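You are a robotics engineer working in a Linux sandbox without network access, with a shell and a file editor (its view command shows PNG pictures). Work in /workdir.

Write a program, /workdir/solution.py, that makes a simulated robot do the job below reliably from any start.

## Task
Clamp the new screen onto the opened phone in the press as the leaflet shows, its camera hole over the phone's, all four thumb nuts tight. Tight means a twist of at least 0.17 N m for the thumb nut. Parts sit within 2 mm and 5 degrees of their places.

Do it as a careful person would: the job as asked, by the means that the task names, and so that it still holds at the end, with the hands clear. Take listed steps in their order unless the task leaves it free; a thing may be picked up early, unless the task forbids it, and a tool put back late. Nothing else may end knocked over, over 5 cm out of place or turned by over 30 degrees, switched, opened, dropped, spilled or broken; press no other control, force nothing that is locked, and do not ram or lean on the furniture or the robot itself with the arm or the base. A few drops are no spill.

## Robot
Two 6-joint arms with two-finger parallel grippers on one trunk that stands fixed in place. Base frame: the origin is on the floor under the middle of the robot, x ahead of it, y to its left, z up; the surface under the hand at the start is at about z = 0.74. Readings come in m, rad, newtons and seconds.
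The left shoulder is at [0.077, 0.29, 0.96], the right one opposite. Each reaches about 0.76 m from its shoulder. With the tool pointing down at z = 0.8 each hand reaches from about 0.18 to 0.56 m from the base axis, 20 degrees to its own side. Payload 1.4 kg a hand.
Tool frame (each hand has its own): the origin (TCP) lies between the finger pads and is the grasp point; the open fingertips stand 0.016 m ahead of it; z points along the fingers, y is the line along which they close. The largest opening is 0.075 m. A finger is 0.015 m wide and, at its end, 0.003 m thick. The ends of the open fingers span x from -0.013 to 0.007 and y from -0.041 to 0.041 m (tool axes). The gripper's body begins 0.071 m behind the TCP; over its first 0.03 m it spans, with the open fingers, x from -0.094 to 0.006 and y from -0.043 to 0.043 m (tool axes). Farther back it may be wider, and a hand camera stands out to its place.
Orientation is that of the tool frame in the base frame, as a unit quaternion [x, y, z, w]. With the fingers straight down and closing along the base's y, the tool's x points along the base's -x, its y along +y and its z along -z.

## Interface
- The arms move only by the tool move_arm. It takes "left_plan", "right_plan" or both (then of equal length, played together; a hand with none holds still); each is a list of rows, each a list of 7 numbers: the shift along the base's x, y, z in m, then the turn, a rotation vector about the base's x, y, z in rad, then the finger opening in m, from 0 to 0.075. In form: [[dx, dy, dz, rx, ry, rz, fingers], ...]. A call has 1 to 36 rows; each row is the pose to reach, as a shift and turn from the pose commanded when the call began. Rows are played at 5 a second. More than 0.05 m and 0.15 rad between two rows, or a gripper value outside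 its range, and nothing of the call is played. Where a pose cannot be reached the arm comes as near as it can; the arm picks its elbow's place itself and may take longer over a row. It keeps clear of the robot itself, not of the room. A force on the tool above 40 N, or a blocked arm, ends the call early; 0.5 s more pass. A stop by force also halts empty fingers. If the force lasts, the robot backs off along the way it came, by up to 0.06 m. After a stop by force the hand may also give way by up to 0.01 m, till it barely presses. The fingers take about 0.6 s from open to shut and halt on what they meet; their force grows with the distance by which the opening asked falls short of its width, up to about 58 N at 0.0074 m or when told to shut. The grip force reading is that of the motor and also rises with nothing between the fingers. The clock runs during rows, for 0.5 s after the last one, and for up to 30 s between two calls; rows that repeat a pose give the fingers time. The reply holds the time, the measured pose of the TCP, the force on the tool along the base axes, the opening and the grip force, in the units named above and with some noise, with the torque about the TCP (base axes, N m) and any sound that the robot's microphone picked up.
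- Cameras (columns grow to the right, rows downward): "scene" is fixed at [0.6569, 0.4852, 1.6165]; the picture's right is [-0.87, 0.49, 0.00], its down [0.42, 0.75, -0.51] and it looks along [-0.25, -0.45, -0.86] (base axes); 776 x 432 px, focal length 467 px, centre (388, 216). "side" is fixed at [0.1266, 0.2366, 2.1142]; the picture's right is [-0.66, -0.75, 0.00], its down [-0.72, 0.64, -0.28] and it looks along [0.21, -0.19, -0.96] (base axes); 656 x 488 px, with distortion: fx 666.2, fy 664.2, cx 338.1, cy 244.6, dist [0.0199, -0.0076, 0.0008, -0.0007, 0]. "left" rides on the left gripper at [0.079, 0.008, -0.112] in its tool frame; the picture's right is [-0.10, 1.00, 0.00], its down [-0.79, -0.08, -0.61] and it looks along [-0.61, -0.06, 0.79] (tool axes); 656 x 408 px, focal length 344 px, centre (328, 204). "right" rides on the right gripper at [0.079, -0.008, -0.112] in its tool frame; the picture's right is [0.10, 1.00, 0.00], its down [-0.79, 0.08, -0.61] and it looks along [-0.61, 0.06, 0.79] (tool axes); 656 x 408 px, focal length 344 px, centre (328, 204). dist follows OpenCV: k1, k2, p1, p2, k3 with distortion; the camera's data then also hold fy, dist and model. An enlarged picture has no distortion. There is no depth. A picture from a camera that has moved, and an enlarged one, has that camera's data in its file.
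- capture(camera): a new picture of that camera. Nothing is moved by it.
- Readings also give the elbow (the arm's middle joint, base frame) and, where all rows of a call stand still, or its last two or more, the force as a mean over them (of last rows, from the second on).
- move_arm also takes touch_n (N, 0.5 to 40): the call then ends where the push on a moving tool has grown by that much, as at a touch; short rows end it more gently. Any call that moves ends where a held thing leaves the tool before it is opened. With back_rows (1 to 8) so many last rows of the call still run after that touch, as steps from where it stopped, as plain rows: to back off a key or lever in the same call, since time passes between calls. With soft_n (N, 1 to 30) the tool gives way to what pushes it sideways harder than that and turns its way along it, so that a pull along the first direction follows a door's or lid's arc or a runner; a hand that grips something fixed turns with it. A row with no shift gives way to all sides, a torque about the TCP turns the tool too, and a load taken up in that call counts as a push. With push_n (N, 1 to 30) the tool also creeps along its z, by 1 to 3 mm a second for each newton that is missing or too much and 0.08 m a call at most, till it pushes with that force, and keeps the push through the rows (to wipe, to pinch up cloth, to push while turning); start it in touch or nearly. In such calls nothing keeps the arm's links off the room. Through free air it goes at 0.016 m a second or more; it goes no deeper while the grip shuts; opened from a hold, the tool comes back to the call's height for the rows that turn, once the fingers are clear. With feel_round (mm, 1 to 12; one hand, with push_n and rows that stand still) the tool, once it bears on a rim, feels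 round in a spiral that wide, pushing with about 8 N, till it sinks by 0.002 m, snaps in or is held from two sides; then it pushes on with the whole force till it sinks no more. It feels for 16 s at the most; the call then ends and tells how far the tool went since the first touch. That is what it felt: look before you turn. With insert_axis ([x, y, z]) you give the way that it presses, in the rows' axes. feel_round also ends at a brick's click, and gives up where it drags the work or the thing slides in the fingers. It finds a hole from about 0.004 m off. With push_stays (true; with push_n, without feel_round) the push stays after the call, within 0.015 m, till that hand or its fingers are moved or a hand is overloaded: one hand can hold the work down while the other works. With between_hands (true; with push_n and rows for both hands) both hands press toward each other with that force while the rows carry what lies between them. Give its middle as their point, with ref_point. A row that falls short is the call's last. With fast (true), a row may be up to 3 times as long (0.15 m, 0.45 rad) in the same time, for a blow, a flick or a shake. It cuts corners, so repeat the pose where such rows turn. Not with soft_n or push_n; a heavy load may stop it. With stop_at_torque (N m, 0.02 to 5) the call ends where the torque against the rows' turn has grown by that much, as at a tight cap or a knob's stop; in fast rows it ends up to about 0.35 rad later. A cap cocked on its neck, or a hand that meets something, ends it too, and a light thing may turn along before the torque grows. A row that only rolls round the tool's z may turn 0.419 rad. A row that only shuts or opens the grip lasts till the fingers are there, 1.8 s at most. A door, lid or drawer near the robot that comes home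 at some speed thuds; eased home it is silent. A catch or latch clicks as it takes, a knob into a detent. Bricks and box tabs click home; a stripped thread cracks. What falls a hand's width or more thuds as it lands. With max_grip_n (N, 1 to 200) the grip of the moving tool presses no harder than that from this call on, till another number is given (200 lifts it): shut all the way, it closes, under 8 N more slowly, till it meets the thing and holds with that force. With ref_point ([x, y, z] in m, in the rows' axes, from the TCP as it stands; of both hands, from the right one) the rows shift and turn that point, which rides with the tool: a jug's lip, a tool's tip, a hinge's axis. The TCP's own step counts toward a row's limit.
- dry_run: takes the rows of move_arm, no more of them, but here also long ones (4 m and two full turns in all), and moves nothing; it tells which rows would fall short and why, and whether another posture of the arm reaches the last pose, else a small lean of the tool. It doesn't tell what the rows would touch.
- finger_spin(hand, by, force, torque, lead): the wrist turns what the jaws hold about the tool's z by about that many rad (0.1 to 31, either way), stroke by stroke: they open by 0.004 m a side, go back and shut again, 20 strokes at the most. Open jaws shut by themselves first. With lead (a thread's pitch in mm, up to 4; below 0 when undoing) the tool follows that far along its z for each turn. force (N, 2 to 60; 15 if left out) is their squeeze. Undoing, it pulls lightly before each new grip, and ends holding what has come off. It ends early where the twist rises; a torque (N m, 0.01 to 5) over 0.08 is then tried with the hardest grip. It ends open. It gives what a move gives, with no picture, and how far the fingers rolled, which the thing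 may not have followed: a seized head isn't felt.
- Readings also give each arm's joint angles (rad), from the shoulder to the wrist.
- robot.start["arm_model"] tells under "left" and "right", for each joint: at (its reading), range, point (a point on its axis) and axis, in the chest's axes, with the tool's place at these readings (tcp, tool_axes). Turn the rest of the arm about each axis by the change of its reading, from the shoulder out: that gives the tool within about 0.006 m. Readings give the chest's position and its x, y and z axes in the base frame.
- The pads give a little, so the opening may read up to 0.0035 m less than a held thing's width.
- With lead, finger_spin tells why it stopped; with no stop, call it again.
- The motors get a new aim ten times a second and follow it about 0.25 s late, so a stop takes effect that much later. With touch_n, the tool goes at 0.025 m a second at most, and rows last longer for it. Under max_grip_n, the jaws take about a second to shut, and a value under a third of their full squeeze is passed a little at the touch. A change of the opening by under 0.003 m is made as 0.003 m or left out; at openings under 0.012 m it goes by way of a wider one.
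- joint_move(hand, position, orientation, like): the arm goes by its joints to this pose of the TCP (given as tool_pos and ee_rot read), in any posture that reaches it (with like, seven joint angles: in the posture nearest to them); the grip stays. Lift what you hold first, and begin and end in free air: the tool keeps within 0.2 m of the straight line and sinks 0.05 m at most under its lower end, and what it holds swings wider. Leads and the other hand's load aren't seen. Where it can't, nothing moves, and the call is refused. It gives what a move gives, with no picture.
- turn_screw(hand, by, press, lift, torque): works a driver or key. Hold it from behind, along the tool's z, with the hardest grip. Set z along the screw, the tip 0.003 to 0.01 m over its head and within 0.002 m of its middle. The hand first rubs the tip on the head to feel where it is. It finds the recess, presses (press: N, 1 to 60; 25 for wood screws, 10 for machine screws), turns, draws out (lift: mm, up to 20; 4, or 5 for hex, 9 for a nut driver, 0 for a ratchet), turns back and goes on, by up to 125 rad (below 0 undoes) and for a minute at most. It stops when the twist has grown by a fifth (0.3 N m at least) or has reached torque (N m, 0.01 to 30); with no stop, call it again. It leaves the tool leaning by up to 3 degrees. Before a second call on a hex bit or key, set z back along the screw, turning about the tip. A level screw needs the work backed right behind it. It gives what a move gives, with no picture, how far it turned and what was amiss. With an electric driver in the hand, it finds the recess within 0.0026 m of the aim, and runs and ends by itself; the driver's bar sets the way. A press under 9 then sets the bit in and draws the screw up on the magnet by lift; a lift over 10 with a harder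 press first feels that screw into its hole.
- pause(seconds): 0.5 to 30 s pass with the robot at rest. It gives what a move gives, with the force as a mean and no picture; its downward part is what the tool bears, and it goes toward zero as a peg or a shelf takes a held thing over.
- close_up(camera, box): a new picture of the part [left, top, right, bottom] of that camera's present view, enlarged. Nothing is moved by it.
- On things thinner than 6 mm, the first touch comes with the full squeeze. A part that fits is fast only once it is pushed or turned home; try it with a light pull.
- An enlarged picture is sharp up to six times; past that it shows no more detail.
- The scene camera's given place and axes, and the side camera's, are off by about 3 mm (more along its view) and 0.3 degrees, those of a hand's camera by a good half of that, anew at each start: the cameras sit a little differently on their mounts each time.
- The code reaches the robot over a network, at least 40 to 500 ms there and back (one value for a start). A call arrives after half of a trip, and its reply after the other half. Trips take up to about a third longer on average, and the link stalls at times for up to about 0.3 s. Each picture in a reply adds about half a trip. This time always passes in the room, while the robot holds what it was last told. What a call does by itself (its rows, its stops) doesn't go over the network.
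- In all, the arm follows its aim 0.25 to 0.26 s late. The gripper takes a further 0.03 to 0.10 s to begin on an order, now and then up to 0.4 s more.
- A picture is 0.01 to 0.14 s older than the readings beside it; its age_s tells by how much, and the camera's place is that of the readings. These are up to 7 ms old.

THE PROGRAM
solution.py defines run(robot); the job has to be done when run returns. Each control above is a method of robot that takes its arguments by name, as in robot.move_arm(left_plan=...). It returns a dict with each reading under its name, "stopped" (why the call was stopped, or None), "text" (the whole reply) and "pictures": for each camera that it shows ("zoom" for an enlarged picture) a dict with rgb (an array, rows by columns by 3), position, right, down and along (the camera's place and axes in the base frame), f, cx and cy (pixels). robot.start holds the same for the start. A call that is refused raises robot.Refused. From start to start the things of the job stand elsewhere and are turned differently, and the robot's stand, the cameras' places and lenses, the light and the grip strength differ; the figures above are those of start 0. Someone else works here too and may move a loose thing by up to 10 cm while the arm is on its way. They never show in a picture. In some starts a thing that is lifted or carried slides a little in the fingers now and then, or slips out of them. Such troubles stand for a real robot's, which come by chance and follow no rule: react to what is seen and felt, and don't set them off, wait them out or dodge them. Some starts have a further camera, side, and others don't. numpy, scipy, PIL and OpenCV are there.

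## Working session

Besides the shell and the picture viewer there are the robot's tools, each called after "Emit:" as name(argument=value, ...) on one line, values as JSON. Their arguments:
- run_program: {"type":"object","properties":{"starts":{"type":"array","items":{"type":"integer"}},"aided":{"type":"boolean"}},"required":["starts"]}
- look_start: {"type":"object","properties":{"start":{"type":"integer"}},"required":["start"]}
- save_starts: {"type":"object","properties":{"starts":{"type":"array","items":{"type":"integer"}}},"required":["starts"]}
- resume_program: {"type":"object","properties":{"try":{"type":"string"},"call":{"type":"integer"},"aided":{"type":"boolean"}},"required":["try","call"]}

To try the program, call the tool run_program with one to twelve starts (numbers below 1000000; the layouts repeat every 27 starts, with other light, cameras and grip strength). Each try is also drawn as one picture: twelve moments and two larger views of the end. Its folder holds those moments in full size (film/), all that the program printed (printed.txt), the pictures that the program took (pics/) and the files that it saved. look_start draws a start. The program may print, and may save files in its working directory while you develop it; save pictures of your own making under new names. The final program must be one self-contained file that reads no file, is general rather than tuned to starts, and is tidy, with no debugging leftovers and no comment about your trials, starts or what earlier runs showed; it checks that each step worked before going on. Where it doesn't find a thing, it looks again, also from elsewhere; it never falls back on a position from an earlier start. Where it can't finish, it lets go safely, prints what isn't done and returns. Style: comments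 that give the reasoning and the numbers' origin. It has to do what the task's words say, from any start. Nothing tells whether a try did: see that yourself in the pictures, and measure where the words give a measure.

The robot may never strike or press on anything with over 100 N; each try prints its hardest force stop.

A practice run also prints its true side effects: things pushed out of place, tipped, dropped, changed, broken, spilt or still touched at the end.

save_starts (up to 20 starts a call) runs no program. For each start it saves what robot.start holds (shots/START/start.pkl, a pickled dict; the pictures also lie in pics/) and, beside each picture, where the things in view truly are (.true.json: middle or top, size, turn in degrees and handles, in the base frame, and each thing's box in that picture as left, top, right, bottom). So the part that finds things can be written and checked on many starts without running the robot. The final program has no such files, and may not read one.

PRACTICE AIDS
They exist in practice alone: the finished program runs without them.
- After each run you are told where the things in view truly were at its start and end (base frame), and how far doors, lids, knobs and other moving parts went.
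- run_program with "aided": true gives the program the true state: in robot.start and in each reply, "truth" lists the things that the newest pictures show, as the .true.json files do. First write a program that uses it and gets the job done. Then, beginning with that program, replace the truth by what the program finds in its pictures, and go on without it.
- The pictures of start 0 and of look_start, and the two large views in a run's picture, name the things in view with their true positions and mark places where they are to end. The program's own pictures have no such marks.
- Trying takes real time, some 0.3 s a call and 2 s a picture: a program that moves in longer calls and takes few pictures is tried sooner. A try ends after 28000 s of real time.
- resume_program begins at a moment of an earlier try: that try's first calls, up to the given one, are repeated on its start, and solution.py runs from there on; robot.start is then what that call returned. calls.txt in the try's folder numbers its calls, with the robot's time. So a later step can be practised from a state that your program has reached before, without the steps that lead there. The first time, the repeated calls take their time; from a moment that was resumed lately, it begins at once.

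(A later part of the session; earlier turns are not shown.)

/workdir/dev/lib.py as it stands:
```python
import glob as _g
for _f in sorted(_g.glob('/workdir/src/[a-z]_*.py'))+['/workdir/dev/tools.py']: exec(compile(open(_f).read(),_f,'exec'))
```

```bash
cd /workdir && cat src/d_arm.py
```

```text
# ----------------------------------------------------------------------------------------------------- arms

# The links as robot.start["arm_model"] gives them.  The joints are counted here as: swing about the vertical,
# upper arm from the vertical, elbow, wrist pitch, wrist yaw, roll.
SHOULDER, SHOULDER_AHEAD = np.array([.06, .30, 0]), .02      # from the chest; the right one is mirrored
UPPER_ARM, FOREARM, FOREARM_BEND, WRIST = .264, np.hypot(.245, .06), np.arctan2(.06, .245), .074
HAND = np.array([.044, 0, .1663])                            # from the wrist's yaw axis to the TCP, tool axes
DOWN = np.diag([-1., 1, -1])                                 # fingers straight down, closing along y
# The joints' ranges.  The elbow is straight at 0.24 rad, but near there a millimetre of reach takes a large turn.
LOWEST = np.array([-1.5, -1.5, .50, -1.53, -1.53, -2.05])
HIGHEST = np.array([1.5, 2.0, 3.0, 1.53, 1.53, 2.05])
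# A link stays behind its motor by the gear's play, and the motor behind its aim because of friction.  These are
# the lags that slow moves to and fro show in the readings and in the hand's pictures, in rad.
PLAY = np.array([2.6, 1, 0, 0, .9, .5]) * 1e-3
LAG = np.array([4.7, 17.5, 8, 5.7, 7.5, 8]) * 1e-3 + PLAY
STIFFNESS = np.array([80, 80, 80, 10, 10, 10])               # N m per rad: a newton bends the arm by 3 to 6 mm
# Frequencies of waves from which any error can be built that changes smoothly over about 0.7 rad of the joints.
WAVES = np.random.default_rng(0).normal(size=(6, 24)) / .7
SIGHT = turn([0, -34 * DEG, 0])             # tool axes turned so that z runs from the camera to the TCP
WIDE_OPEN = 75 * MM
NO_PUSH = np.zeros(3)                       # for moves in touch with something, which teach nothing about sag
# Balls round the fingers, the gripper's body and the camera, as x, y, z in the tool's frame and radius.
HAND_BALLS = [(0, 0, -.01, .05), (-.044, 0, -.085, .095), (.085, 0, -.12, .04)]
BEAM = np.array([.16, .43, .86])            # front upper corner of the robot's body, as dry_run tells it
FINGERTIP, HALF_TIP = 15 * MM, 6 * MM       # the tip's flat end: how far ahead of the TCP, and half its width


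def leaning(yaw, lean):
    """Tool axes with the fingers leaning from straight down toward the heading `yaw`."""
    return turn([0, 0, yaw]) @ turn([0, -lean, 0]) @ DOWN


def fingers(opening, cue=None):
    """The two fingers, each as its tip and its root, as measured in the hand cameras' pictures."""
    # Cross-sections: z, then x of the front and back edge, then the thickness at the front and back edge.
    sections = [(14.8, -5.7, 5.9, 2.2, 2.8), (-10, -25.6, 5.3, 3, 7.7), (-60, -66, 11, 6, 28)]
    return [Solid([(x, side * (opening / MM / 2 + y), z) for z, front, back, thin, thick in sections[k:k + 2]
                   for x, y in [(front, 0), (front, thin), (back, 0), (back, thick)]], cue=None if k else cue)
            for side in (1, -1) for k in (0, 1)]


GRIPPER_BODY = [slab(106, 128, -100, -58, at=(-41, 0))]
HAND_CAMERA = [slab(32, 42, -136, -104, at=(85, 0))]
FINGER_SKIN, BODY_SKIN = skin(fingers(2 * MM), 4 * MM), skin(GRIPPER_BODY + HAND_CAMERA, 9 * MM)


def hand_skin(opening):
    """Points all over the hand, in the tool's frame."""
    return np.vstack([FINGER_SKIN + np.sign(FINGER_SKIN) * [0, opening / 2 - MM, 0], BODY_SKIN])


class Arm:
    """One arm.  Poses that it is given are true ones; it learns from its camera how they differ from its readings."""

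    def __init__(self, robot, hand):
        self.robot, self.hand, self.side = robot, hand, 1 if hand == 'left' else -1
        self.base = np.array(robot.start['chest position']) + SHOULDER * [1, self.side, 1]
        self.motors, self.slack = None, np.zeros(6)
        self.note(robot.start)
        self.aim, self.opening, self.told_opening = self.read, WIDE_OPEN, WIDE_OPEN
        self.sag, self.yielding = np.zeros(6), np.zeros(6)      # joint angles given up to gravity, and to a push
        self.given_lens = self.lens = self.read.inv() @ given_pose(robot.start['pictures'][hand])
        count = self.causes(self.read).shape[1]
        self.belief, self.doubt, self.latest = np.zeros(count), np.eye(count), np.zeros(6)      # see learn()
        self.load = self.grip = None                            # the thing held, and its pose in the tool's frame

    def note(self, reply):
        """Takes in the readings; the pose is corrected for the play, which follows from how the motors moved."""
        told = Pose(reply[self.hand + '_tool_pos'], Rotation.from_quat(reply[self.hand + '_ee_rot']).as_matrix())
        before, self.motors = self.motors, self.joints(told)
        if before is not None:
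            self.slack = np.clip(self.slack + before - self.motors, -PLAY, PLAY)
        self.read = told.moved(self.pose_at(self.motors + self.slack).minus(self.pose_at(self.motors)))
        self.width = reply[self.hand + '_gripper_width']
        self.force, self.torque = np.array(reply[self.hand + '_ft_force']), np.array(reply[self.hand + '_ft_torque'])

    # Kinematics, in terms of the readings.

    def joints(self, pose):
        """The joint angles for a tool pose or an array of them; what is too far off is drawn toward the shoulder."""
        x, y, z = np.moveaxis(pose.p - pose.R @ HAND - self.base, -1, 0)
        swing, axes = np.arctan2(y, x), pose.R @ DOWN
        ahead = np.cos(swing) * axes[..., 0, 2] + np.sin(swing) * axes[..., 1, 2]
        across = np.cos(swing)[..., None] * axes[..., 1, :] - np.sin(swing)[..., None] * axes[..., 0, :]
        pitch = np.arctan2(ahead, axes[..., 2, 2])
        r, h = np.hypot(x, y) - SHOULDER_AHEAD + WRIST * np.sin(pitch), z + WRIST * np.cos(pitch)
        bend = np.arccos(np.clip((r * r + h * h - UPPER_ARM ** 2 - FOREARM ** 2) / (2 * UPPER_ARM * FOREARM), -1, .985))
        upper = np.arctan2(r, h) - np.arctan2(FOREARM * np.sin(bend), UPPER_ARM + FOREARM * np.cos(bend))
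        return np.stack([swing, upper, bend + FOREARM_BEND, pitch + np.pi - upper - bend - FOREARM_BEND,
                         -np.arcsin(np.clip(across[..., 2], -1, 1)), np.arctan2(across[..., 0], across[..., 1])], -1)

    def pose_at(self, joints):
        swing, upper, elbow, wrist, yaw, roll = joints
        fore, pitch = upper + elbow - FOREARM_BEND, upper + elbow + wrist - np.pi
        r = SHOULDER_AHEAD + UPPER_ARM * np.sin(upper) + FOREARM * np.sin(fore) - WRIST * np.sin(pitch)
        h = UPPER_ARM * np.cos(upper) + FOREARM * np.cos(fore) - WRIST * np.cos(pitch)
        R = turn([0, 0, swing]) @ turn([0, pitch, 0]) @ turn([yaw, 0, 0]) @ turn([0, 0, roll]) @ DOWN
        return Pose(self.base + [r * np.cos(swing), r * np.sin(swing), h] + R @ HAND, R)

    def strain(self, read):
        """How ill a pose suits fine work: near 0 with a bent elbow, 3 at the limit of reach, infinite beyond."""
        joints = self.joints(read)
        slack = np.minimum(joints - LOWEST, HIGHEST - joints).min(-1)
        for *middle, radius in HAND_BALLS:
            slack = slack * (np.linalg.norm(np.maximum(abs(read.p + read.R @ middle) - BEAM, 0), axis=-1) > radius)
        return np.where(slack > 0, 2 * np.exp((LOWEST[2] - joints[..., 2]) / .25) + 2.5 * np.exp(-slack / .08), np.inf)

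    # The difference between the true pose and the reading, learnt with a Kalman filter.

    def causes(self, read):
        """How unknowns of size one make up that difference at a reading.

        One part is fixed in the room (it includes the scene camera's error, up to 20 mm on the table), one turns
        with the tool, and one changes with the posture.  Together they are "some mm and 2 to 6 degrees"."""
        phases = self.joints(read) @ WAVES
        posture = np.r_[np.cos(phases), np.sin(phases)] / np.sqrt(len(phases))
        return np.hstack([spread(np.array([9, 9, 4]), 1.5), spread(3, 1.8, read.R), np.kron(posture, spread(3.5, 1))])

    def learn(self, true, covariance):
        """Takes in a sighting of the true pose.  What stays unexplained (play, load) holds till the next long move."""
        causes, error = self.causes(self.read), true.minus(self.read)
        noise = 4 * covariance + spread(1.2, .3) ** 2           # a fit overrates itself, since its points err together
        gain = np.linalg.solve(causes @ self.doubt @ causes.T + noise, causes @ self.doubt).T
        self.belief = self.belief + gain @ (error - causes @ self.belief)
        self.doubt = self.doubt - gain @ causes @ self.doubt
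        self.latest = error - causes @ self.belief

    @property
    def pose(self):
        return self.read.moved(self.causes(self.read) @ self.belief + self.latest)

    def reading_for(self, pose):
        read = pose
        for _ in range(2):
            read = pose.moved(-self.causes(read) @ self.belief - self.latest)
        return read

    def effort(self, pose):
        """The strain of working at a true pose, to which the hand comes down from 30 mm above."""
        return max(self.strain(self.reading_for(pose.raised(lift))) for lift in (0, .03))

    # Motion.

    def play(self, aims, **options):
        """Plays aims (in terms of the readings) as rows, in as many calls as that takes.

        Returns False where the torque asked for in the options has ended it."""
        steps = [self.aim] * 2 * (self.opening != self.told_opening)      # rows that stand still wait for the fingers
        self.told_opening, speed = self.opening, 3 if options.get('fast') else 1
        for before, aim in zip([self.aim] + aims, aims):
            change = aim.minus(before) / speed          # a row may be 0.05 m and 0.15 rad long, a fast one thrice that
            count = int(max(np.linalg.norm(change[:3]) / .049, np.linalg.norm(change[3:]) / .147)) + 1
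            steps += [before.moved(change * speed * (k + 1) / count) for k in range(count)]
        for k in range(0, len(steps), 36):
            rows = [[*map(float, aim.minus(self.aim)), float(self.opening)] for aim in steps[k:k + 36]]
            reply = self.robot.move_arm(**{self.hand + '_plan': rows}, **options)
            self.note(reply)
            self.aim = steps[k + len(rows) - 1]
            if reply['stopped']:
                self.aim = self.read            # after a stop the robot holds the pose that it got to
                if 'stop_at_torque' in options and 'torque' in reply['stopped']:
                    return False
                raise Trouble(f'the {self.hand} arm stopped: {reply["stopped"]}')
            if 'out of reach' in reply['text']:
                # The robot has chosen some pose nearby.  The next rows count from that, so it is given a known one.
                self.aim = self.pose_at(self.joints(self.read) + self.sag)
                self.note(self.robot.joint_move(hand=self.hand, position=self.aim.p.tolist(),
                                                orientation=Rotation.from_matrix(self.aim.R).as_quat().tolist(),
                                                like=list(reply[self.hand + '_joint angles'])))
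                if steps[k + 36:]:
                    raise Trouble(f'the {self.hand} arm does not reach that far')
        return True

    def slopes(self, joints):
        """How the tool's pose changes with each joint."""
        pose = self.pose_at(joints)
        return np.array([self.pose_at(joints + nudge).minus(pose) / 1e-5 for nudge in 1e-5 * np.eye(6)])

    def steer(self, targets, push=None, learning=.4, **options):
        """Takes the joints through the targets, with each aim ahead of its target by the joint's lag.

        For a `push` (a force at the TCP) the aims go farther, by as much as the joints will yield to it.
        In free air, what remains of a joint's miss is sag, and `learning` of it is made up for from then on."""
        before = self.yielding * (push is not None)
        self.yielding = np.zeros(6) if push is None else self.slopes(targets[-1])[:, :3] @ push / STIFFNESS
        path = np.array([self.joints(self.read)] + targets) + np.linspace(before, self.yielding, len(targets) + 1)
        ways = np.tanh(np.diff(path, axis=0) / .0015)           # each joint's direction; 0 if it is to stand still
        aims = np.clip(path[1:] + LAG * ways + self.sag, LOWEST - [0, 0, .2, 0, 0, 0], HIGHEST)
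        whole = self.play([self.pose_at(joints) for joints in aims], **options)
        if push is None:
            miss, stuck = targets[-1] - self.joints(self.read), LAG * (1 - abs(ways[-1]))
            self.sag = np.clip(self.sag + learning * (miss - np.clip(miss, -stuck, stuck)), -.06, .06)
        return whole

    def line(self, start, end, step):
        """Poses from `start` to `end`, about `step` apart at the most and closer near the ends.

        They go round the shoulder, and heading and tilt change separately, so that a held part stays level."""
        def parts(pose):
            x, y, z = pose.p - self.base
            swing, tilt = np.arctan2(y, x), unturn(turn([0, 0, -pose.heading]) @ pose.R @ DOWN)
            return np.r_[swing, np.hypot(x, y), z, wrap(pose.heading - swing), tilt]

        def whole(swing, radius, z, heading, *tilt):
            return Pose(self.base + [radius * np.cos(swing), radius * np.sin(swing), z],
                        turn([0, 0, swing + heading]) @ turn(tilt) @ DOWN)

        first, change = parts(start), parts(end) - parts(start)
        # A turn counts as the way of a point 0.2 m from its axis.
        count = int(1.3 * max(np.linalg.norm(end.p - start.p), .2 * np.linalg.norm(change[3:])) / step) + 1
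        shares = np.arange(1, count + 1) / count
        return [whole(*first + change * share) for share in shares - np.sin(2 * np.pi * shares) / 18]

    def move(self, *poses, step=.03, push=None, **options):
        reads = [self.read] + [self.reading_for(pose) for pose in poses]
        return self.steer([np.clip(self.joints(read), LOWEST - .1, HIGHEST) for start, end in zip(reads, reads[1:])
                           for read in self.line(start, end, step)], push, **options)

    def settle(self, pose, within, rise=.7):
        """Corrects the pose till the reading is `within` that distance; an error in height counts `rise` times.

        Each correction scatters by up to a millimetre, so this is repeated till one is good enough."""
        goal, sag = self.reading_for(pose), self.sag
        weights = np.array([1, 1, rise, .06, .06, .1])          # a turn counts as the way of a held part's far corner
        for _ in range(8):
            miss, joints = weights * goal.minus(self.read), self.joints(self.read)
            if np.linalg.norm(miss) < within:
                break
            # Small corrections go to the wrist: the swing has play, and shoulder and elbow stick most.
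            slopes, reluctance = weights * self.slopes(joints), np.diag([.04, .06, .06, .02, .01, .01]) ** 2
            self.steer([joints + np.linalg.solve(slopes @ slopes.T + reluctance, slopes @ miss)], learning=.6)
        self.sag = sag + .3 * (self.sag - sag)          # most of what was made up for here was scatter

    def touch_down(self, pose):
        """Lowers the tool to a pose where it meets something, and presses lightly.  True if it got there."""
        self.move(pose, step=.004, push=NO_PUSH)
        for force in (1.5, 3):
            self.move(pose, push=np.array([0, 0, -force]))
            if self.pose.p[2] < pose.p[2] + 1 * MM:
                break
        return self.pose.p[2] < pose.p[2] + 2 * MM

    def jiggle(self, pose):
        """Presses lightly down while pushing and twisting to all sides, for a part that hangs on an edge."""
        for k in range(6):
            aside = np.array([np.cos(2.5 * k), np.sin(2.5 * k)])
            self.move(pose.moved(np.r_[MM * aside, 0, 0, 0, (-1) ** k * DEG]), push=np.r_[1.2 * aside, -1.5])

    def wait(self):
        """Lets the hand come to rest: after a quick move it swings for another 0.3 s."""
        self.note(self.robot.pause(seconds=.5))

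    def set_fingers(self, opening, force=None):
        self.opening = min(opening, WIDE_OPEN)
        self.play([self.aim], **({'max_grip_n': force} if force else {}))

    @property
    def rest(self):
        """The arm folded away to its own side, where it hides little from a camera above the table."""
        heading = self.side * 60 * DEG
        place = self.base[:2] + .19 * np.array([np.cos(heading), np.sin(heading)])
        return Pose([*place, TABLE + .16], leaning(heading, 0))
```

```bash
cd /workdir && sed -n '1128,1139p;1234,1251p' runs/054_start229/calls.txt | cut -c1-330; cat dev/full.py | head -80
```

```text
1128 1891.5 s pause
1129 1891.8 s close_up
1130 1893.8 s move_arm
1131 1898.7 s move_arm
1132 1900.8 s move_arm
1133 1902.0 s pause
1134 1902.2 s close_up
1135 1903.6 s move_arm
1136 1905.1 s move_arm
1137 1907.6 s move_arm
1138 1910.1 s move_arm
1139 1911.3 s pause
1234 2053.4 s close_up
1235 2054.8 s move_arm
1236 2056.3 s move_arm
1237 2057.4 s move_arm
1238 2059.1 s move_arm
1239 2060.3 s pause
1240 2060.5 s close_up
1241 2062.1 s pause
1242 2062.3 s close_up
1243 2063.9 s move_arm
1244 2065.1 s pause
1245 2065.3 s close_up
1246 2066.6 s move_arm
1247 2067.5 s move_arm
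1248 2069.0 s move_arm
1249 2072.5 s move_arm
1250 2074.2 s move_arm
1251 2075.4 s pause
_run=run
def run(robot):
    try: _run(Spy(robot))
    except Exception:
        import traceback; log('CRASH',traceback.format_exc()); raise
    log('END cpu %.0f'%_time.process_time())
```

```bash
cd /workdir && cat dev/rl.py; grep -vE "^\S+\s+(look|fit|  )" runs/054_start220/log.txt | cut -c1-240 | tail -70
```

```text
# offline replay of recorded looks
exec(open('/workdir/dev/lib.py').read())
_d=open('/workdir/dev/debug.py').read(); import pickle as _pk
exec(_d[_d.index('def rebuild'):_d.index('def restore')]); exec(_d[_d.index('def mm('):_d.index('_judge=')])
def looks(run):
    out=[]
    with open(run+'/looks.pkl','rb') as f:
        while True:
            try: out.append(pickle.load(f))
            except EOFError: return out
_starts={}
class Rep:
    def __init__(s,run,st):
        if run not in _starts: _starts[run]=pickle.load(open(run+'/state_start.pkl','rb'))
        s.start,s.run,s.st=_starts[run],run,st
    def pause(s,**k): return s.st['pause']
    def capture(s,camera): return {'pictures':{camera:pic(s.run,s.st['call'])}}
    def close_up(s,camera,box): return {'pictures':{'zoom':pic(s.run,s.st['call'])}}
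FITS=[]; _fit0=fit
def fit(view,bodies,hiding=(),widths=(6,3,1.5),spacing=4.0):
    o=_fit0(view,bodies,hiding,widths,spacing)
    if spacing<=4: FITS.append(o)
    return o
def setup(run,st):
    B=rebuild(Rep(run,st),st); a,t,f,w=st['look']
    return B,B.arms[a],(None if t is None else B.things[t]),[B.things[i] for i in f],w
def replay(run,st):
    B,arm,t,f,w=setup(run,st); del FITS[:]
    return B,arm,t,B.look(arm,t,f,w)
[ 569|230| 396s] look l  all 0.75/0.70 surp (0.2 0.2 -0.0)(0.0 0.0 -0.0) err (-1.8 0.3 -1.8)(-1.1 -0.2 -2.7) *scree:0.75  2.4s
[ 571|230| 396s] TROUBLE
[ 571|230| 396s] PRINT Trouble in laying in the screen: no arm can bring the screen to its place.
[ 587|236| 408s] find scene bed 0.96/1.63s (510.2 40.0 0.0)y0.0 t0.0
[ 595|240| 408s] find scene parts tray 0.97/1.40s (0.75/1.09s) 0.97/1.41s (0.75/1.09s) 0.72/1.06s 0.72/1.04s (493.6 -172.1 -0.0)y-173.6 t0.0
[ 603|244| 408s] find scene phone tray 0.97/1.46s (0.72/1.07s) 0.75/1.07s 0.74/1.11s 0.97/1.47s (0.72/1.08s) (478.7 240.6 -0.0)y177.4 t0.0
[ 606|245| 408s] find scene screen 0.99/1.69p (0.29/0.56f) (218.0 138.8 -0.9)y-99.1 t1.0
[ 609|246| 408s] find scene plate 0.98/1.71f (514.9 -133.3 3.1)y6.1 t0.3
[ 615|250| 408s] find scene nut 0.94/1.70s 0.94/1.71s 0.94/1.69s 0.94/1.71s (412.6 -153.8 4.0)y0.3 t0.0 (406.9 -102.2 4.1)y0.3 t0.0 (418.1 -205.4 4.0)y0.3 t0.0 (423.7 -257.0 4.0)y0.6 t0.0
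[ 615|250| 408s] stock screen (218.0 138.8 -0.9)y-99.1 t1.0 plate (514.9 -133.3 3.1)y6.1 t0.3 nut (412.6 -153.8 4.0)y0.3 t0.0 nut (406.9 -102.2 4.1)y0.3 t0.0 nut (418.1 -205.4 4.0)y0.3 t0.0 nut (423.7 -257.0 4.0)y0.6 t0.0
[ 615|250| 408s] ERRORS bed ? | pad 0,0,0 | pho 0,0,0 | !!par 15,-413,9 | pho -0,-0,0 | scr 0,-1,-0 | pla -0,-0,0 | nut 1,0,-0 | nut -0,-0,0 | nut 0,1,0 | nut 1,0,-0 missing []
[ 615|250| 408s] STEP laying in the screen
[ 625|253| 435s] look l  all 0.92/0.76 surp (-1.0 -1.2 -0.5)(-0.1 0.0 0.1) err (-2.7 -0.8 -2.0)(-1.1 -0.2 -2.8) bed:0.82 phone:0.82 *scree:0.90 nut:0.78  3.7s
[ 629|256| 439s] look l  all 0.78/0.71 surp (0.1 0.2 -0.1)(0.0 0.0 -0.0) err (-2.4 -0.3 -1.8)(-1.1 -0.2 -2.8) *scree:0.78  2.3s
[ 630|256| 439s] TROUBLE
[ 630|256| 439s] PRINT Trouble in laying in the screen: no arm can bring the screen to its place.
[ 644|262| 451s] find scene bed 0.97/1.64s (510.2 40.1 0.0)y0.0 t0.0
[ 653|266| 451s] find scene parts tray 0.97/1.40s (0.75/1.09s) 0.97/1.41s (0.74/1.09s) 0.72/1.05s 0.72/1.05s (493.6 -172.1 -0.0)y-173.7 t0.0
[ 661|270| 451s] find scene phone tray 0.97/1.50s (0.72/1.07s) 0.75/1.07s 0.74/1.11s 0.97/1.50s (0.72/1.08s) (478.7 240.6 -0.0)y177.4 t0.0
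[ 664|271| 451s] find scene screen 0.99/1.70p (0.29/0.57f) (218.0 138.9 -0.8)y-99.1 t1.0
[ 668|272| 451s] find scene plate 0.98/1.71f (514.9 -133.2 3.2)y6.2 t0.2
[ 675|276| 451s] find scene nut 0.94/1.70s 0.94/1.70s 0.94/1.69s 0.94/1.69s (406.9 -102.2 4.1)y0.4 t0.0 (412.6 -153.9 4.0)y0.3 t0.0 (418.1 -205.4 4.0)y0.3 t0.0 (423.8 -257.0 4.0)y0.3 t0.0
[ 675|276| 451s] stock screen (218.0 138.9 -0.8)y-99.1 t1.0 plate (514.9 -133.2 3.2)y6.2 t0.2 nut (406.9 -102.2 4.1)y0.4 t0.0 nut (412.6 -153.9 4.0)y0.3 t0.0 nut (418.1 -205.4 4.0)y0.3 t0.0 nut (423.8 -257.0 4.0)y0.3 t0.0
[ 675|276| 451s] ERRORS bed ? | pad 0,0,0 | pho 0,0,0 | !!par 15,-413,9 | pho -0,-0,0 | scr 0,-1,-0 | pla -0,-0,0 | nut -0,-0,-0 | nut 1,0,-0 | nut 0,1,-0 | nut 1,-0,0 missing []
[ 675|276| 451s] STEP laying in the screen
[ 684|279| 478s] look l  all 0.93/0.79 surp (-0.6 -0.5 -0.5)(-0.1 0.0 0.1) err (-2.6 -0.5 -2.2)(-1.2 -0.2 -2.7) bed:0.87 phone:0.83 *scree:0.92 nut:0.33 nut:0.76  3.1s
[ 689|282| 482s] look l  all 0.77/0.70 surp (0.1 0.2 -0.0)(0.0 0.0 -0.0) err (-2.3 -0.0 -1.9)(-1.1 -0.2 -2.8) *scree:0.77  2.8s
[ 690|282| 482s] TROUBLE
[ 690|282| 482s] PRINT Trouble in laying in the screen: no arm can bring the screen to its place.
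[ 707|288| 494s] find scene bed 0.97/1.64s (510.2 40.1 0.0)y0.0 t0.0
[ 717|292| 494s] find scene parts tray 0.97/1.40s (0.75/1.09s) 0.97/1.42s (0.74/1.09s) 0.73/1.07s 0.72/1.06s (493.6 -172.1 -0.0)y-173.7 t0.0
[ 725|296| 494s] find scene phone tray 0.97/1.49s (0.72/1.07s) 0.75/1.09s 0.74/1.10s 0.97/1.54s (0.73/1.08s) (478.6 240.9 0.0)y177.4 t0.0
[ 728|297| 494s] find scene screen 0.99/1.70p (0.29/0.56f) (218.0 139.0 -0.6)y-99.1 t0.9
[ 733|298| 494s] find scene plate 0.98/1.71f (514.9 -133.1 3.3)y6.2 t0.2
[ 740|302| 494s] find scene nut 0.94/1.70s 0.94/1.69s 0.94/1.70s 0.94/1.70s (406.9 -102.2 4.1)y0.3 t0.0 (418.2 -205.5 4.0)y0.3 t0.0 (412.5 -153.9 4.0)y0.3 t0.0 (423.8 -257.1 4.0)y0.5 t0.0
[ 740|302| 494s] stock screen (218.0 139.0 -0.6)y-99.1 t0.9 plate (514.9 -133.1 3.3)y6.2 t0.2 nut (406.9 -102.2 4.1)y0.3 t0.0 nut (418.2 -205.5 4.0)y0.3 t0.0 nut (412.5 -153.9 4.0)y0.3 t0.0 nut (423.8 -257.1 4.0)y0.5 t0.0
[ 740|302| 494s] ERRORS bed ? | pad 0,0,0 | pho 0,0,0 | !!par 15,-413,9 | pho -0,-0,0 | scr -0,-1,-0 | pla -0,-0,0 | nut -0,-0,0 | nut 0,1,0 | nut 1,0,0 | nut 1,-0,0 missing []
[ 740|302| 494s] STEP laying in the screen
[ 749|305| 521s] look l  all 0.94/0.78 surp (-0.2 -0.7 -0.1)(-0.0 -0.1 0.0) err (-2.4 -0.9 -1.9)(-1.2 -0.3 -2.8) bed:0.85 phone:0.82 *scree:0.93 nut:0.20 nut:0.76  3.3s
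[ 754|308| 525s] look l  all 0.78/0.71 surp (0.0 0.2 -0.1)(0.0 0.0 0.0) err (-2.2 -0.3 -1.7)(-1.1 -0.3 -2.8) *scree:0.78  2.8s
[ 756|308| 525s] TROUBLE
[ 756|308| 525s] PRINT Trouble in laying in the screen: no arm can bring the screen to its place.
[ 772|314| 537s] find scene bed 0.96/1.63s (510.2 40.1 0.0)y0.0 t0.0
[ 780|318| 537s] find scene parts tray 0.97/1.41s (0.75/1.09s) 0.97/1.42s (0.74/1.08s) 0.73/1.07s 0.72/1.04s (493.6 -172.1 -0.0)y-173.7 t0.0
[ 790|322| 537s] find scene phone tray 0.97/1.48s (0.72/1.05s) 0.75/1.11s (0.97/1.43s) 0.74/1.10s 0.97/1.42s (0.73/1.10s) (478.8 240.9 -0.0)y177.4 t0.0
[ 793|323| 537s] find scene screen 0.99/1.70p (0.29/0.56f) (218.0 139.1 -0.6)y-99.1 t0.9
[ 797|324| 537s] find scene plate 0.98/1.71f (514.9 -133.1 3.3)y6.2 t0.2
[ 803|328| 537s] find scene nut 0.94/1.70s 0.94/1.70s 0.94/1.68s 0.94/1.71s (412.5 -153.9 4.0)y0.3 t0.0 (406.9 -102.2 4.1)y0.2 t0.0 (418.1 -205.5 4.0)y0.3 t0.0 (423.8 -257.1 4.0)y0.5 t0.0
[ 803|328| 537s] stock screen (218.0 139.1 -0.6)y-99.1 t0.9 plate (514.9 -133.1 3.3)y6.2 t0.2 nut (412.5 -153.9 4.0)y0.3 t0.0 nut (406.9 -102.2 4.1)y0.2 t0.0 nut (418.1 -205.5 4.0)y0.3 t0.0 nut (423.8 -257.1 4.0)y0.5 t0.0
[ 803|328| 537s] ERRORS bed ? | pad 0,0,0 | pho 0,0,0 | !!par 15,-413,9 | pho -0,-0,0 | scr -0,-1,-0 | pla -0,-0,0 | nut 1,0,0 | nut -0,-0,-0 | nut 0,0,-0 | nut 1,-0,-0 missing []
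[ 803|328| 537s] STEP laying in the screen
[ 812|331| 564s] look l  all 0.93/0.77 surp (-0.4 -0.2 -0.1)(0.0 -0.0 0.1) err (-2.6 -0.6 -2.0)(-1.1 -0.3 -2.8) bed:0.86 phone:0.83 *scree:0.91 nut:0.73  2.7s
[ 817|334| 568s] look l  all 0.68/0.64 surp (0.1 0.1 -0.0)(0.0 0.0 -0.0) err (-2.4 -0.1 -1.7)(-1.1 -0.2 -2.8) *scree:0.68  3.3s
[ 818|334| 568s] TROUBLE
[ 818|334| 568s] PRINT Trouble in laying in the screen: no arm can bring the screen to its place.
[ 835|340| 580s] find scene bed 0.97/1.64s (510.2 40.2 0.0)y0.0 t0.0
[ 843|344| 580s] find scene parts tray 0.97/1.42s (0.74/1.10s) 0.97/1.43s (0.74/1.05s) 0.73/1.07s 0.72/1.06s (493.6 -172.1 -0.0)y-173.7 t0.0
[ 851|348| 580s] find scene phone tray 0.97/1.45s (0.72/1.09s) 0.75/1.09s 0.75/1.11s (0.97/1.44s) 0.97/1.56s (0.73/1.08s) (478.8 240.9 -0.0)y177.4 t0.0
[ 854|349| 580s] find scene screen 0.99/1.70p (0.29/0.57f) (218.0 139.2 -0.4)y-99.1 t1.0
[ 858|350| 580s] find scene plate 0.98/1.72f (514.9 -133.1 3.3)y6.1 t0.2
[ 863|354| 580s] find scene nut 0.94/1.70s 0.94/1.70s 0.94/1.68s 0.94/1.70s (406.9 -102.2 4.1)y0.2 t0.0 (412.6 -153.9 4.0)y0.2 t0.0 (418.1 -205.5 4.0)y0.4 t0.0 (423.8 -257.2 4.0)y0.5 t0.0
[ 863|354| 580s] stock screen (218.0 139.2 -0.4)y-99.1 t1.0 plate (514.9 -133.1 3.3)y6.1 t0.2 nut (406.9 -102.2 4.1)y0.2 t0.0 nut (412.6 -153.9 4.0)y0.2 t0.0 nut (418.1 -205.5 4.0)y0.4 t0.0 nut (423.8 -257.2 4.0)y0.5 t0.0
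[ 863|354| 580s] ERRORS bed ? | pad 0,0,0 | pho 0,0,0 | !!par 15,-413,9 | pho -0,-0,0 | scr -0,-1,-0 | pla -0,-0,0 | nut -0,-0,-0 | nut 1,0,0 | nut 0,0,0 | nut 1,-0,-0 missing []
[ 863|354| 580s] STEP laying in the screen
[ 872|357| 607s] look l  all 0.96/0.79 surp (-0.3 -0.3 0.0)(0.0 -0.1 0.0) err (-2.6 -0.7 -1.9)(-1.1 -0.3 -2.8) bed:0.84 phone:0.83 *scree:0.95 nut:0.33 nut:0.78  2.7s
[ 876|360| 612s] look l  all 0.77/0.71 surp (0.1 0.1 -0.0)(0.0 0.0 0.0) err (-2.4 -0.2 -1.6)(-1.1 -0.3 -2.8) *scree:0.77  2.6s
[ 878|360| 612s] TROUBLE
[ 878|360| 612s] PRINT Trouble in laying in the screen: no arm can bring the screen to its place.
[ 886|364| 624s] PRINT Not done: laying in the screen, laying in the plate, setting on nut 1, setting on nut 2, setting on nut 3, setting on nut 4, running down nut 1, running down nut 2, running down nut 3, running down nut 4, tightening n
[ 886|364| 624s] END cpu 120
```

```bash
cd /workdir && cat src/e_bench.py
```

```text
# ------------------------------------------------------------------------------------------------ the bench

# The turn after which each thing looks the same (0: any turn).
PERIOD = {'bed': np.pi, 'pad': np.pi, 'plate': np.pi, 'phone': 2 * np.pi, 'screen': 2 * np.pi, 'nut': 0,
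          'parts tray': np.pi, 'phone tray': np.pi}
COUNTS = {'bed': 1, 'parts tray': 1, 'phone tray': 1, 'screen': 1, 'phone': 1, 'plate': 1, 'pad': 1, 'nut': 4}
RIVALS = {'screen': 'phone', 'parts tray': 'phone tray', 'phone tray': 'parts tray'}     # look-alikes
WORK_AREA = np.array([(.20, -.55), (.74, .55)])        # the part of the table that the arms can work on
# The share of its outline that has to show for a thing to count as found anywhere, and as seen where it is
# expected.  A thing in full view gives 0.8 to 1; the best match in clutter gives up to 0.7.
FOUND, SEEN = .75, .60
SURE = 1.3          # the merit (see judge) that clutter does not reach; a thing in full view has 1.4 to 1.9

# How a thing may lie: its lift off the ground (mm), the doubts in its place (mm) and turn (degrees), the draws
# that a search needs for them, and a handicap, since with more freedom a fit is always a little better.
LIES = {'standing': (0, (4, 4, .2), (.1, .1, 3), 60, 0),
        'flat': (0, (4, 4, 1.5), (1, 1, 3), 60, 0),
        'propped': (8, (4, 4, 7), (5, 5, 3), 120, .08),
        'leaning': (20, (10, 10, 12), (22, 22, 7), 1500, .12),
        'tumbled': (0, (4, 4, 3), (12, 12, 15), 16, .06)}


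class Thing(Body):
    def __init__(self, kind, pose):
        super().__init__(MODELS[kind], pose)
        self.kind, self.seat = kind, pose if kind == 'bed' else None      # the seat is its pose once it is in the press
        self.low = np.min([solid.low for solid in self.solids], 0)
        self.high = np.max([solid.high for solid in self.solids], 0)

    @property
    def askew(self):
        """Whether it leans or lies wrong way up; on the phone's edge the screen may tilt by 12 degrees."""
        return self.pose.tilt > 15 * DEG

    def loosen(self, shift, angle):
        """Lets fit() move the thing that far (mm, degrees) on its support."""
        if self.kind == 'bed':              # all else is measured from it
            return self.expect(self.pose)
        if self.seat:                       # guides and studs hold it there, but a nut goes down as it is turned
            rise = shift if self.kind == 'nut' else .2
            return self.expect(self.seat, spread(np.array([.4, .4, rise]), np.array([.1, .1, .2])))
        yaw = .01 if self.kind == 'nut' else angle
        if self.askew:
            return self.expect(self.pose, spread(shift, np.array([2 * angle, 2 * angle, yaw]), self.pose.R))
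        # Trays and nuts stand flat; the flat parts may lie on an edge or on each other.
        rise, tilt = (.3, .1) if self.kind in ('nut', 'parts tray', 'phone tray') else (.7 * shift, angle)
        self.expect(self.pose, spread(np.array([shift, shift, rise]), np.array([tilt, tilt, yaw])))


class Bench:
    """What is known of the things on the table, and the ways of looking at them."""

    def __init__(self, robot):
        self.robot, self.things = robot, []
        self.upset = set()                  # the kinds of which one may have fallen
        self.hunches = []                   # what searches have come upon: merit, view and thing
        self.arms = [Arm(robot, 'left'), Arm(robot, 'right')]
        self.scene_camera = Body([], given_pose(robot.start['pictures']['scene']))

    def all(self, kind):
        return [thing for thing in self.things if thing.kind == kind]

    def seated(self, kind):
        return [thing for thing in self.all(kind) if thing.seat]

    def loose(self, kind):
        for thing in self.all(kind):
            if not thing.seat:
                return thing
        raise Trouble(f'no camera shows a loose {kind}')

    def resting(self):
        return [thing for thing in self.things if all(thing is not arm.load for arm in self.arms)]

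    @property
    def bed(self):
        if not self.all('bed'):
            raise Trouble('no camera shows the press')
        return self.all('bed')[0]

    def zoom(self, view, points, margin, most):
        """A new picture of the part of a view that holds the points, enlarged `most` times at the most."""
        pixels = np.clip(view.project(points)[0], 0, view.size)
        half = view.size / 2 * np.clip(((np.ptp(pixels, axis=0) + 2 * margin) / view.size).max(), 1 / most, 1)
        middle = np.clip((pixels.min(0) + pixels.max(0)) / 2, half, view.size - half)
        box = [float(edge) for edge in (*(middle - half), *(middle + half))]
        return View(self.robot.close_up(camera=view.name, box=box)['pictures']['zoom'], view.mount, view.lens)

    # Finding things anywhere on the table.

    def scene_view(self):
        return View(self.robot.capture(camera='scene')['pictures']['scene'], self.scene_camera, name='scene')

    def hand_view(self, arm):
        picture = self.robot.capture(camera=arm.hand)['pictures'][arm.hand]
        return View(picture, Body([], arm.pose), arm.lens, arm.hand)

    def enlarge(self, view, kind, pose):
        """A new, enlarged picture of where a thing may lie."""
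        radius = max(solid.radius for solid in MODELS[kind]) + .02
        ring = pose.p + radius * np.array([[np.cos(a), np.sin(a), 0] for a in np.arange(8) * np.pi / 4])
        return self.zoom(view, np.vstack([ring, ring + [0, 0, .03]]), 0, 6 if view.name == 'scene' else 2)

    def floor(self, eye, point, fallen):
        """The height at which the line of sight through a point meets the mat, a tray's floor or the press, or
        for a thing that has `fallen`, any other flat part."""
        ray = np.array([point - eye])
        grounds = [thing for thing in self.things if fallen or thing.seat or 'tray' in thing.kind]
        hits = [solid.entry(thing.pose.inv()(eye), ray @ thing.pose.R)[0] for thing in grounds for solid in thing.solids
                if solid.hard and min((solid.high - solid.low)[:2]) > .055]         # as wide as the phone at least
        return max(TABLE, eye[2] + ray[0, 2] * min(hits, default=np.inf))

    def judge(self, view, kind, guess, lie):
        """Fits a thing that seems to be at `guess`, in one of the LIES; returns the merit (0 to 2) and the thing."""
        lift, shift, angle, draws, handicap = LIES[lie]
        eye, sight = view.pose.p, guess.p - view.pose.p
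        lowest = min(guess(solid.points)[:, 2].min() for solid in MODELS[kind])
        z = self.floor(eye, guess.p, kind in self.upset) + lift * MM + guess.p[2] - lowest if kind in HOLDS else TABLE
        thing = Thing(kind, Pose(eye + sight * (z - eye[2]) / sight[2], guess.R))
        thing.expect(thing.pose, spread(np.array(shift), np.array(angle)))
        pixel = np.linalg.norm(sight) / view.f
        # The screen is drawn 1 % nearer, so that it hides the phone under it even if its height is misjudged.
        others = [Body(other.solids, Pose(.01 * (eye - other.pose.p) * (other.kind == 'screen')) @ other.pose)
                  for other in self.resting() if 'tray' not in other.kind]
        seek(view, thing, [thing], others, min(pixel / (1.2 * MM), 1), draws)
        outline = fit(view, [thing], others, (3, 1.5))
        thing.presence = presence(outline, [thing], outline.whole / 3 * (kind != 'plate'))
        return thing.presence + support(outline, [thing]) - handicap, thing

    def identify(self, view, kind, guess):
        """The best that judge() gives for the ways in which a thing may be turned and lie."""
        turns = (0, np.pi) if PERIOD[kind] > np.pi else (0, np.pi / 2) if 'tray' in kind else (0,)
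        guesses = [guess @ flat(0, 0, 0, yaw) for yaw in turns]
        lies = ['propped'] + ['flat'] * (kind != 'screen') if kind in LEVELS else ['standing']
        results = [self.judge(view, kind, pose, lie) for pose in guesses for lie in lies]
        if kind in self.upset and kind == 'nut':
            centre = Pose([0, 0, 9 * MM])
            for tilt, headings in [(180, 1), (135, 8), (90, 8), (45, 8)]:
                for yaw in 2 * np.pi * np.arange(headings) / headings:
                    tumbled = centre @ flat(0, 0, 0, yaw) @ Pose(R=turn([0, tilt * DEG, 0])) @ centre.inv()
                    results.append(self.judge(view, kind, guess @ tumbled, 'tumbled'))
        elif kind in self.upset and max(merit for merit, _ in results) < 1.6:
            results += [self.judge(view, kind, pose, 'leaning') for pose in guesses]
        return max(results, key=lambda result: result[0])

    def wanted(self, view, kind, point):
        """Whether a thing of this kind is missing, and no known thing explains what a view shows at a point."""
        taken = [(thing, .02) for thing in self.all(kind)]
        if kind == 'plate' and not self.seated('screen'):       # the phone's battery and board look like its handle
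            taken += [(thing, .05) for thing in self.all('phone')]
        sight = (point - view.pose.p) / np.linalg.norm(point - view.pose.p)
        return kind in self.missing() and all(np.linalg.norm(np.cross(sight, thing.pose.p - point)) > near
                                              for thing, near in taken)

    def find(self, view, kind):
        """Searches a view for the missing things of a kind, and checks each guess in an enlarged picture."""
        z = TABLE + {'screen': 11, 'bed': 0, 'parts tray': 0, 'phone tray': 0}.get(kind, 4) * MM
        for guess in sweep(view, MODELS[kind], *WORK_AREA, z, PERIOD[kind], COUNTS[kind] + 3):
            if self.wanted(view, kind, guess.p):
                near = self.enlarge(view, kind, guess)
                merit, thing = self.identify(near, kind, guess)
                if thing.presence > FOUND and (kind not in RIVALS
                                               or self.identify(near, RIVALS[kind], thing.pose)[0] < merit):
                    # The screen's hole is 15 % of its outline; if that may be hidden, its ends may be mixed up.
                    self.hunches.append((merit - .5 * (kind == 'screen' and thing.presence < .9), near, thing))
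                    self.trust(SURE + .2)           # with that good a match, the other guesses need no check
        self.trust(SURE)

    def trust(self, least):
        """Takes the best hunches for what is missing, down to that merit."""
        for merit, view, thing in sorted(self.hunches, key=lambda hunch: -hunch[0]):
            if merit > least and self.wanted(view, thing.kind, thing.pose.p):
                if thing.kind == 'bed':
                    # A camera's place is least certain along its view; the bed's size in the picture corrects that.
                    view.mount.expect(view.mount.pose, spread(np.array([.01, .01, 6]), .001, view.pose.R))
                    fit(view, [thing], self.resting(), (3, 1.5))
                    view.mount.doubt = None
                    # Both of the bed's ends look alike; the leaflet has the camera holes at the far one.
                    thing = Thing('bed', flat(*thing.pose.p[:2], TABLE, wrap(thing.pose.yaw, np.pi)))
                self.things.append(thing)

    def follow_bed(self, view):
        """The bed stands loose too: if it has been pushed, what is in it has gone along."""
        old = self.bed
        self.things.remove(old)
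        self.find(view, 'bed')
        self.things += [old] * ('bed' in self.missing())
        for thing in self.things:
            if thing.seat and thing is not self.bed:
                thing.pose = thing.seat = self.bed.pose @ old.pose.inv() @ thing.seat

    def missing(self):
        return [kind for kind, count in COUNTS.items() if len(self.all(kind)) < count]

    def survey(self, view):
        for kind in self.missing():
            self.find(view, kind)

    def is_seated(self, view, thing):
        """Whether a view shows a part where it belongs in the press."""
        thing.loosen(1.5, .7)
        others = [other for other in self.things if other is not thing]
        return presence(fit(self.enlarge(view, thing.kind, thing.seat), [thing], others), [thing]) > FOUND

    # Seeing where a hand is.

    def calibrate(self, arm):
        """Measures where the hand's camera sits, which is told only to 2 mm, from the fingertips in its picture."""
        picture = self.robot.close_up(camera=arm.hand, box=[164, 90, 492, 294])['pictures']['zoom']
        camera = Body([], arm.given_lens, spread(2.5, .15))
        view, tips = View(picture, camera), Body(fingers(WIDE_OPEN, 'dark'), Pose())
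        seek(view, camera, [tips], draws=60)
        if support(fit(view, [tips], (), (3, 1.5, 1.5), 2), [tips]) > .4:
            arm.lens = camera.pose

    def look(self, arm, target=None, focus=(), wide=1):
        """Takes a picture from the hand and fits the held part, the hand itself and the things around it.

        The picture is enlarged on the things in `focus`.  The target is sought over a wider range than the
        others, and everything `wide` times as far as usual.  Returns the things that show."""
        arm.wait()
        if arm.load:
            arm.load.pose = arm.pose @ arm.grip
        if focus:
            whole = View(self.robot.start['pictures'][arm.hand], Body([], arm.pose), arm.lens, arm.hand)
            corners = np.vstack([thing.pose(solid.points) for thing in focus for solid in thing.solids])
            view = self.zoom(whole, corners, 45, 2)
        else:
            view = self.hand_view(arm)
        hand, scale = view.mount, 200 / view.f          # searches run on pictures shrunk to a focal length of 200 px
        hiding, shown = [Rider(fingers(arm.width) + GRIPPER_BODY, hand)], []
        if arm.load:
            # The fingers fix the part sideways; it can slide between them and pivot about their line.  They hide
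            # a nut's width, which alone would tell its distance, so that stays as it was grasped.
            slide = np.array([2.5 * wide, .6, .1 if arm.load.kind == 'nut' else 2.5 * wide])
            arm.load.expect(hand.pose @ arm.grip, spread(slide, np.array([1, 3, 1]) * wide, hand.pose.R @ SIGHT))
            seek(view, arm.load, [arm.load], hiding, scale, 100 * wide)
            if presence(fit(view, [arm.load], hiding, (3, 1.5, 1.5)), [arm.load]) > SEEN:
                arm.grip, shown = hand.pose.inv() @ arm.load.pose, [arm.load]
            hiding.append(Rider(arm.load.solids, hand, arm.grip))
        things = [thing for thing in self.resting() if np.linalg.norm(thing.pose.p - hand.pose.p) < .40]
        if things:
            causes = arm.causes(arm.read)
            doubt = wide * np.linalg.cholesky(causes @ arm.doubt @ causes.T + spread(1.5, .4) ** 2)
            hand.expect(hand.pose, doubt)
            for thing in things:
                thing.loosen(1.5, .7)
            seek(view, hand, things, hiding, scale, 200 * wide)
            if target:
                hand.doubt = None
                target.loosen(4 * wide, 2.5 * wide)
                others = [thing for thing in things if thing is not target]
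                seek(view, target, [target], hiding + others, scale, 100 * wide)
                hand.doubt = doubt
            outline = fit(view, things, hiding, (4, 2, 1.5))
            if support(outline, things) > .35:          # one thing alone may fit by chance, but not all together
                arm.learn(hand.pose, hand.covariance)
                shown += [thing for thing in things if presence(outline, [thing]) > SEEN]
        for thing in things:
            if thing not in shown:
                thing.pose = thing.prior
        if arm.load:
            arm.load.pose = arm.pose @ arm.grip
        return shown
```

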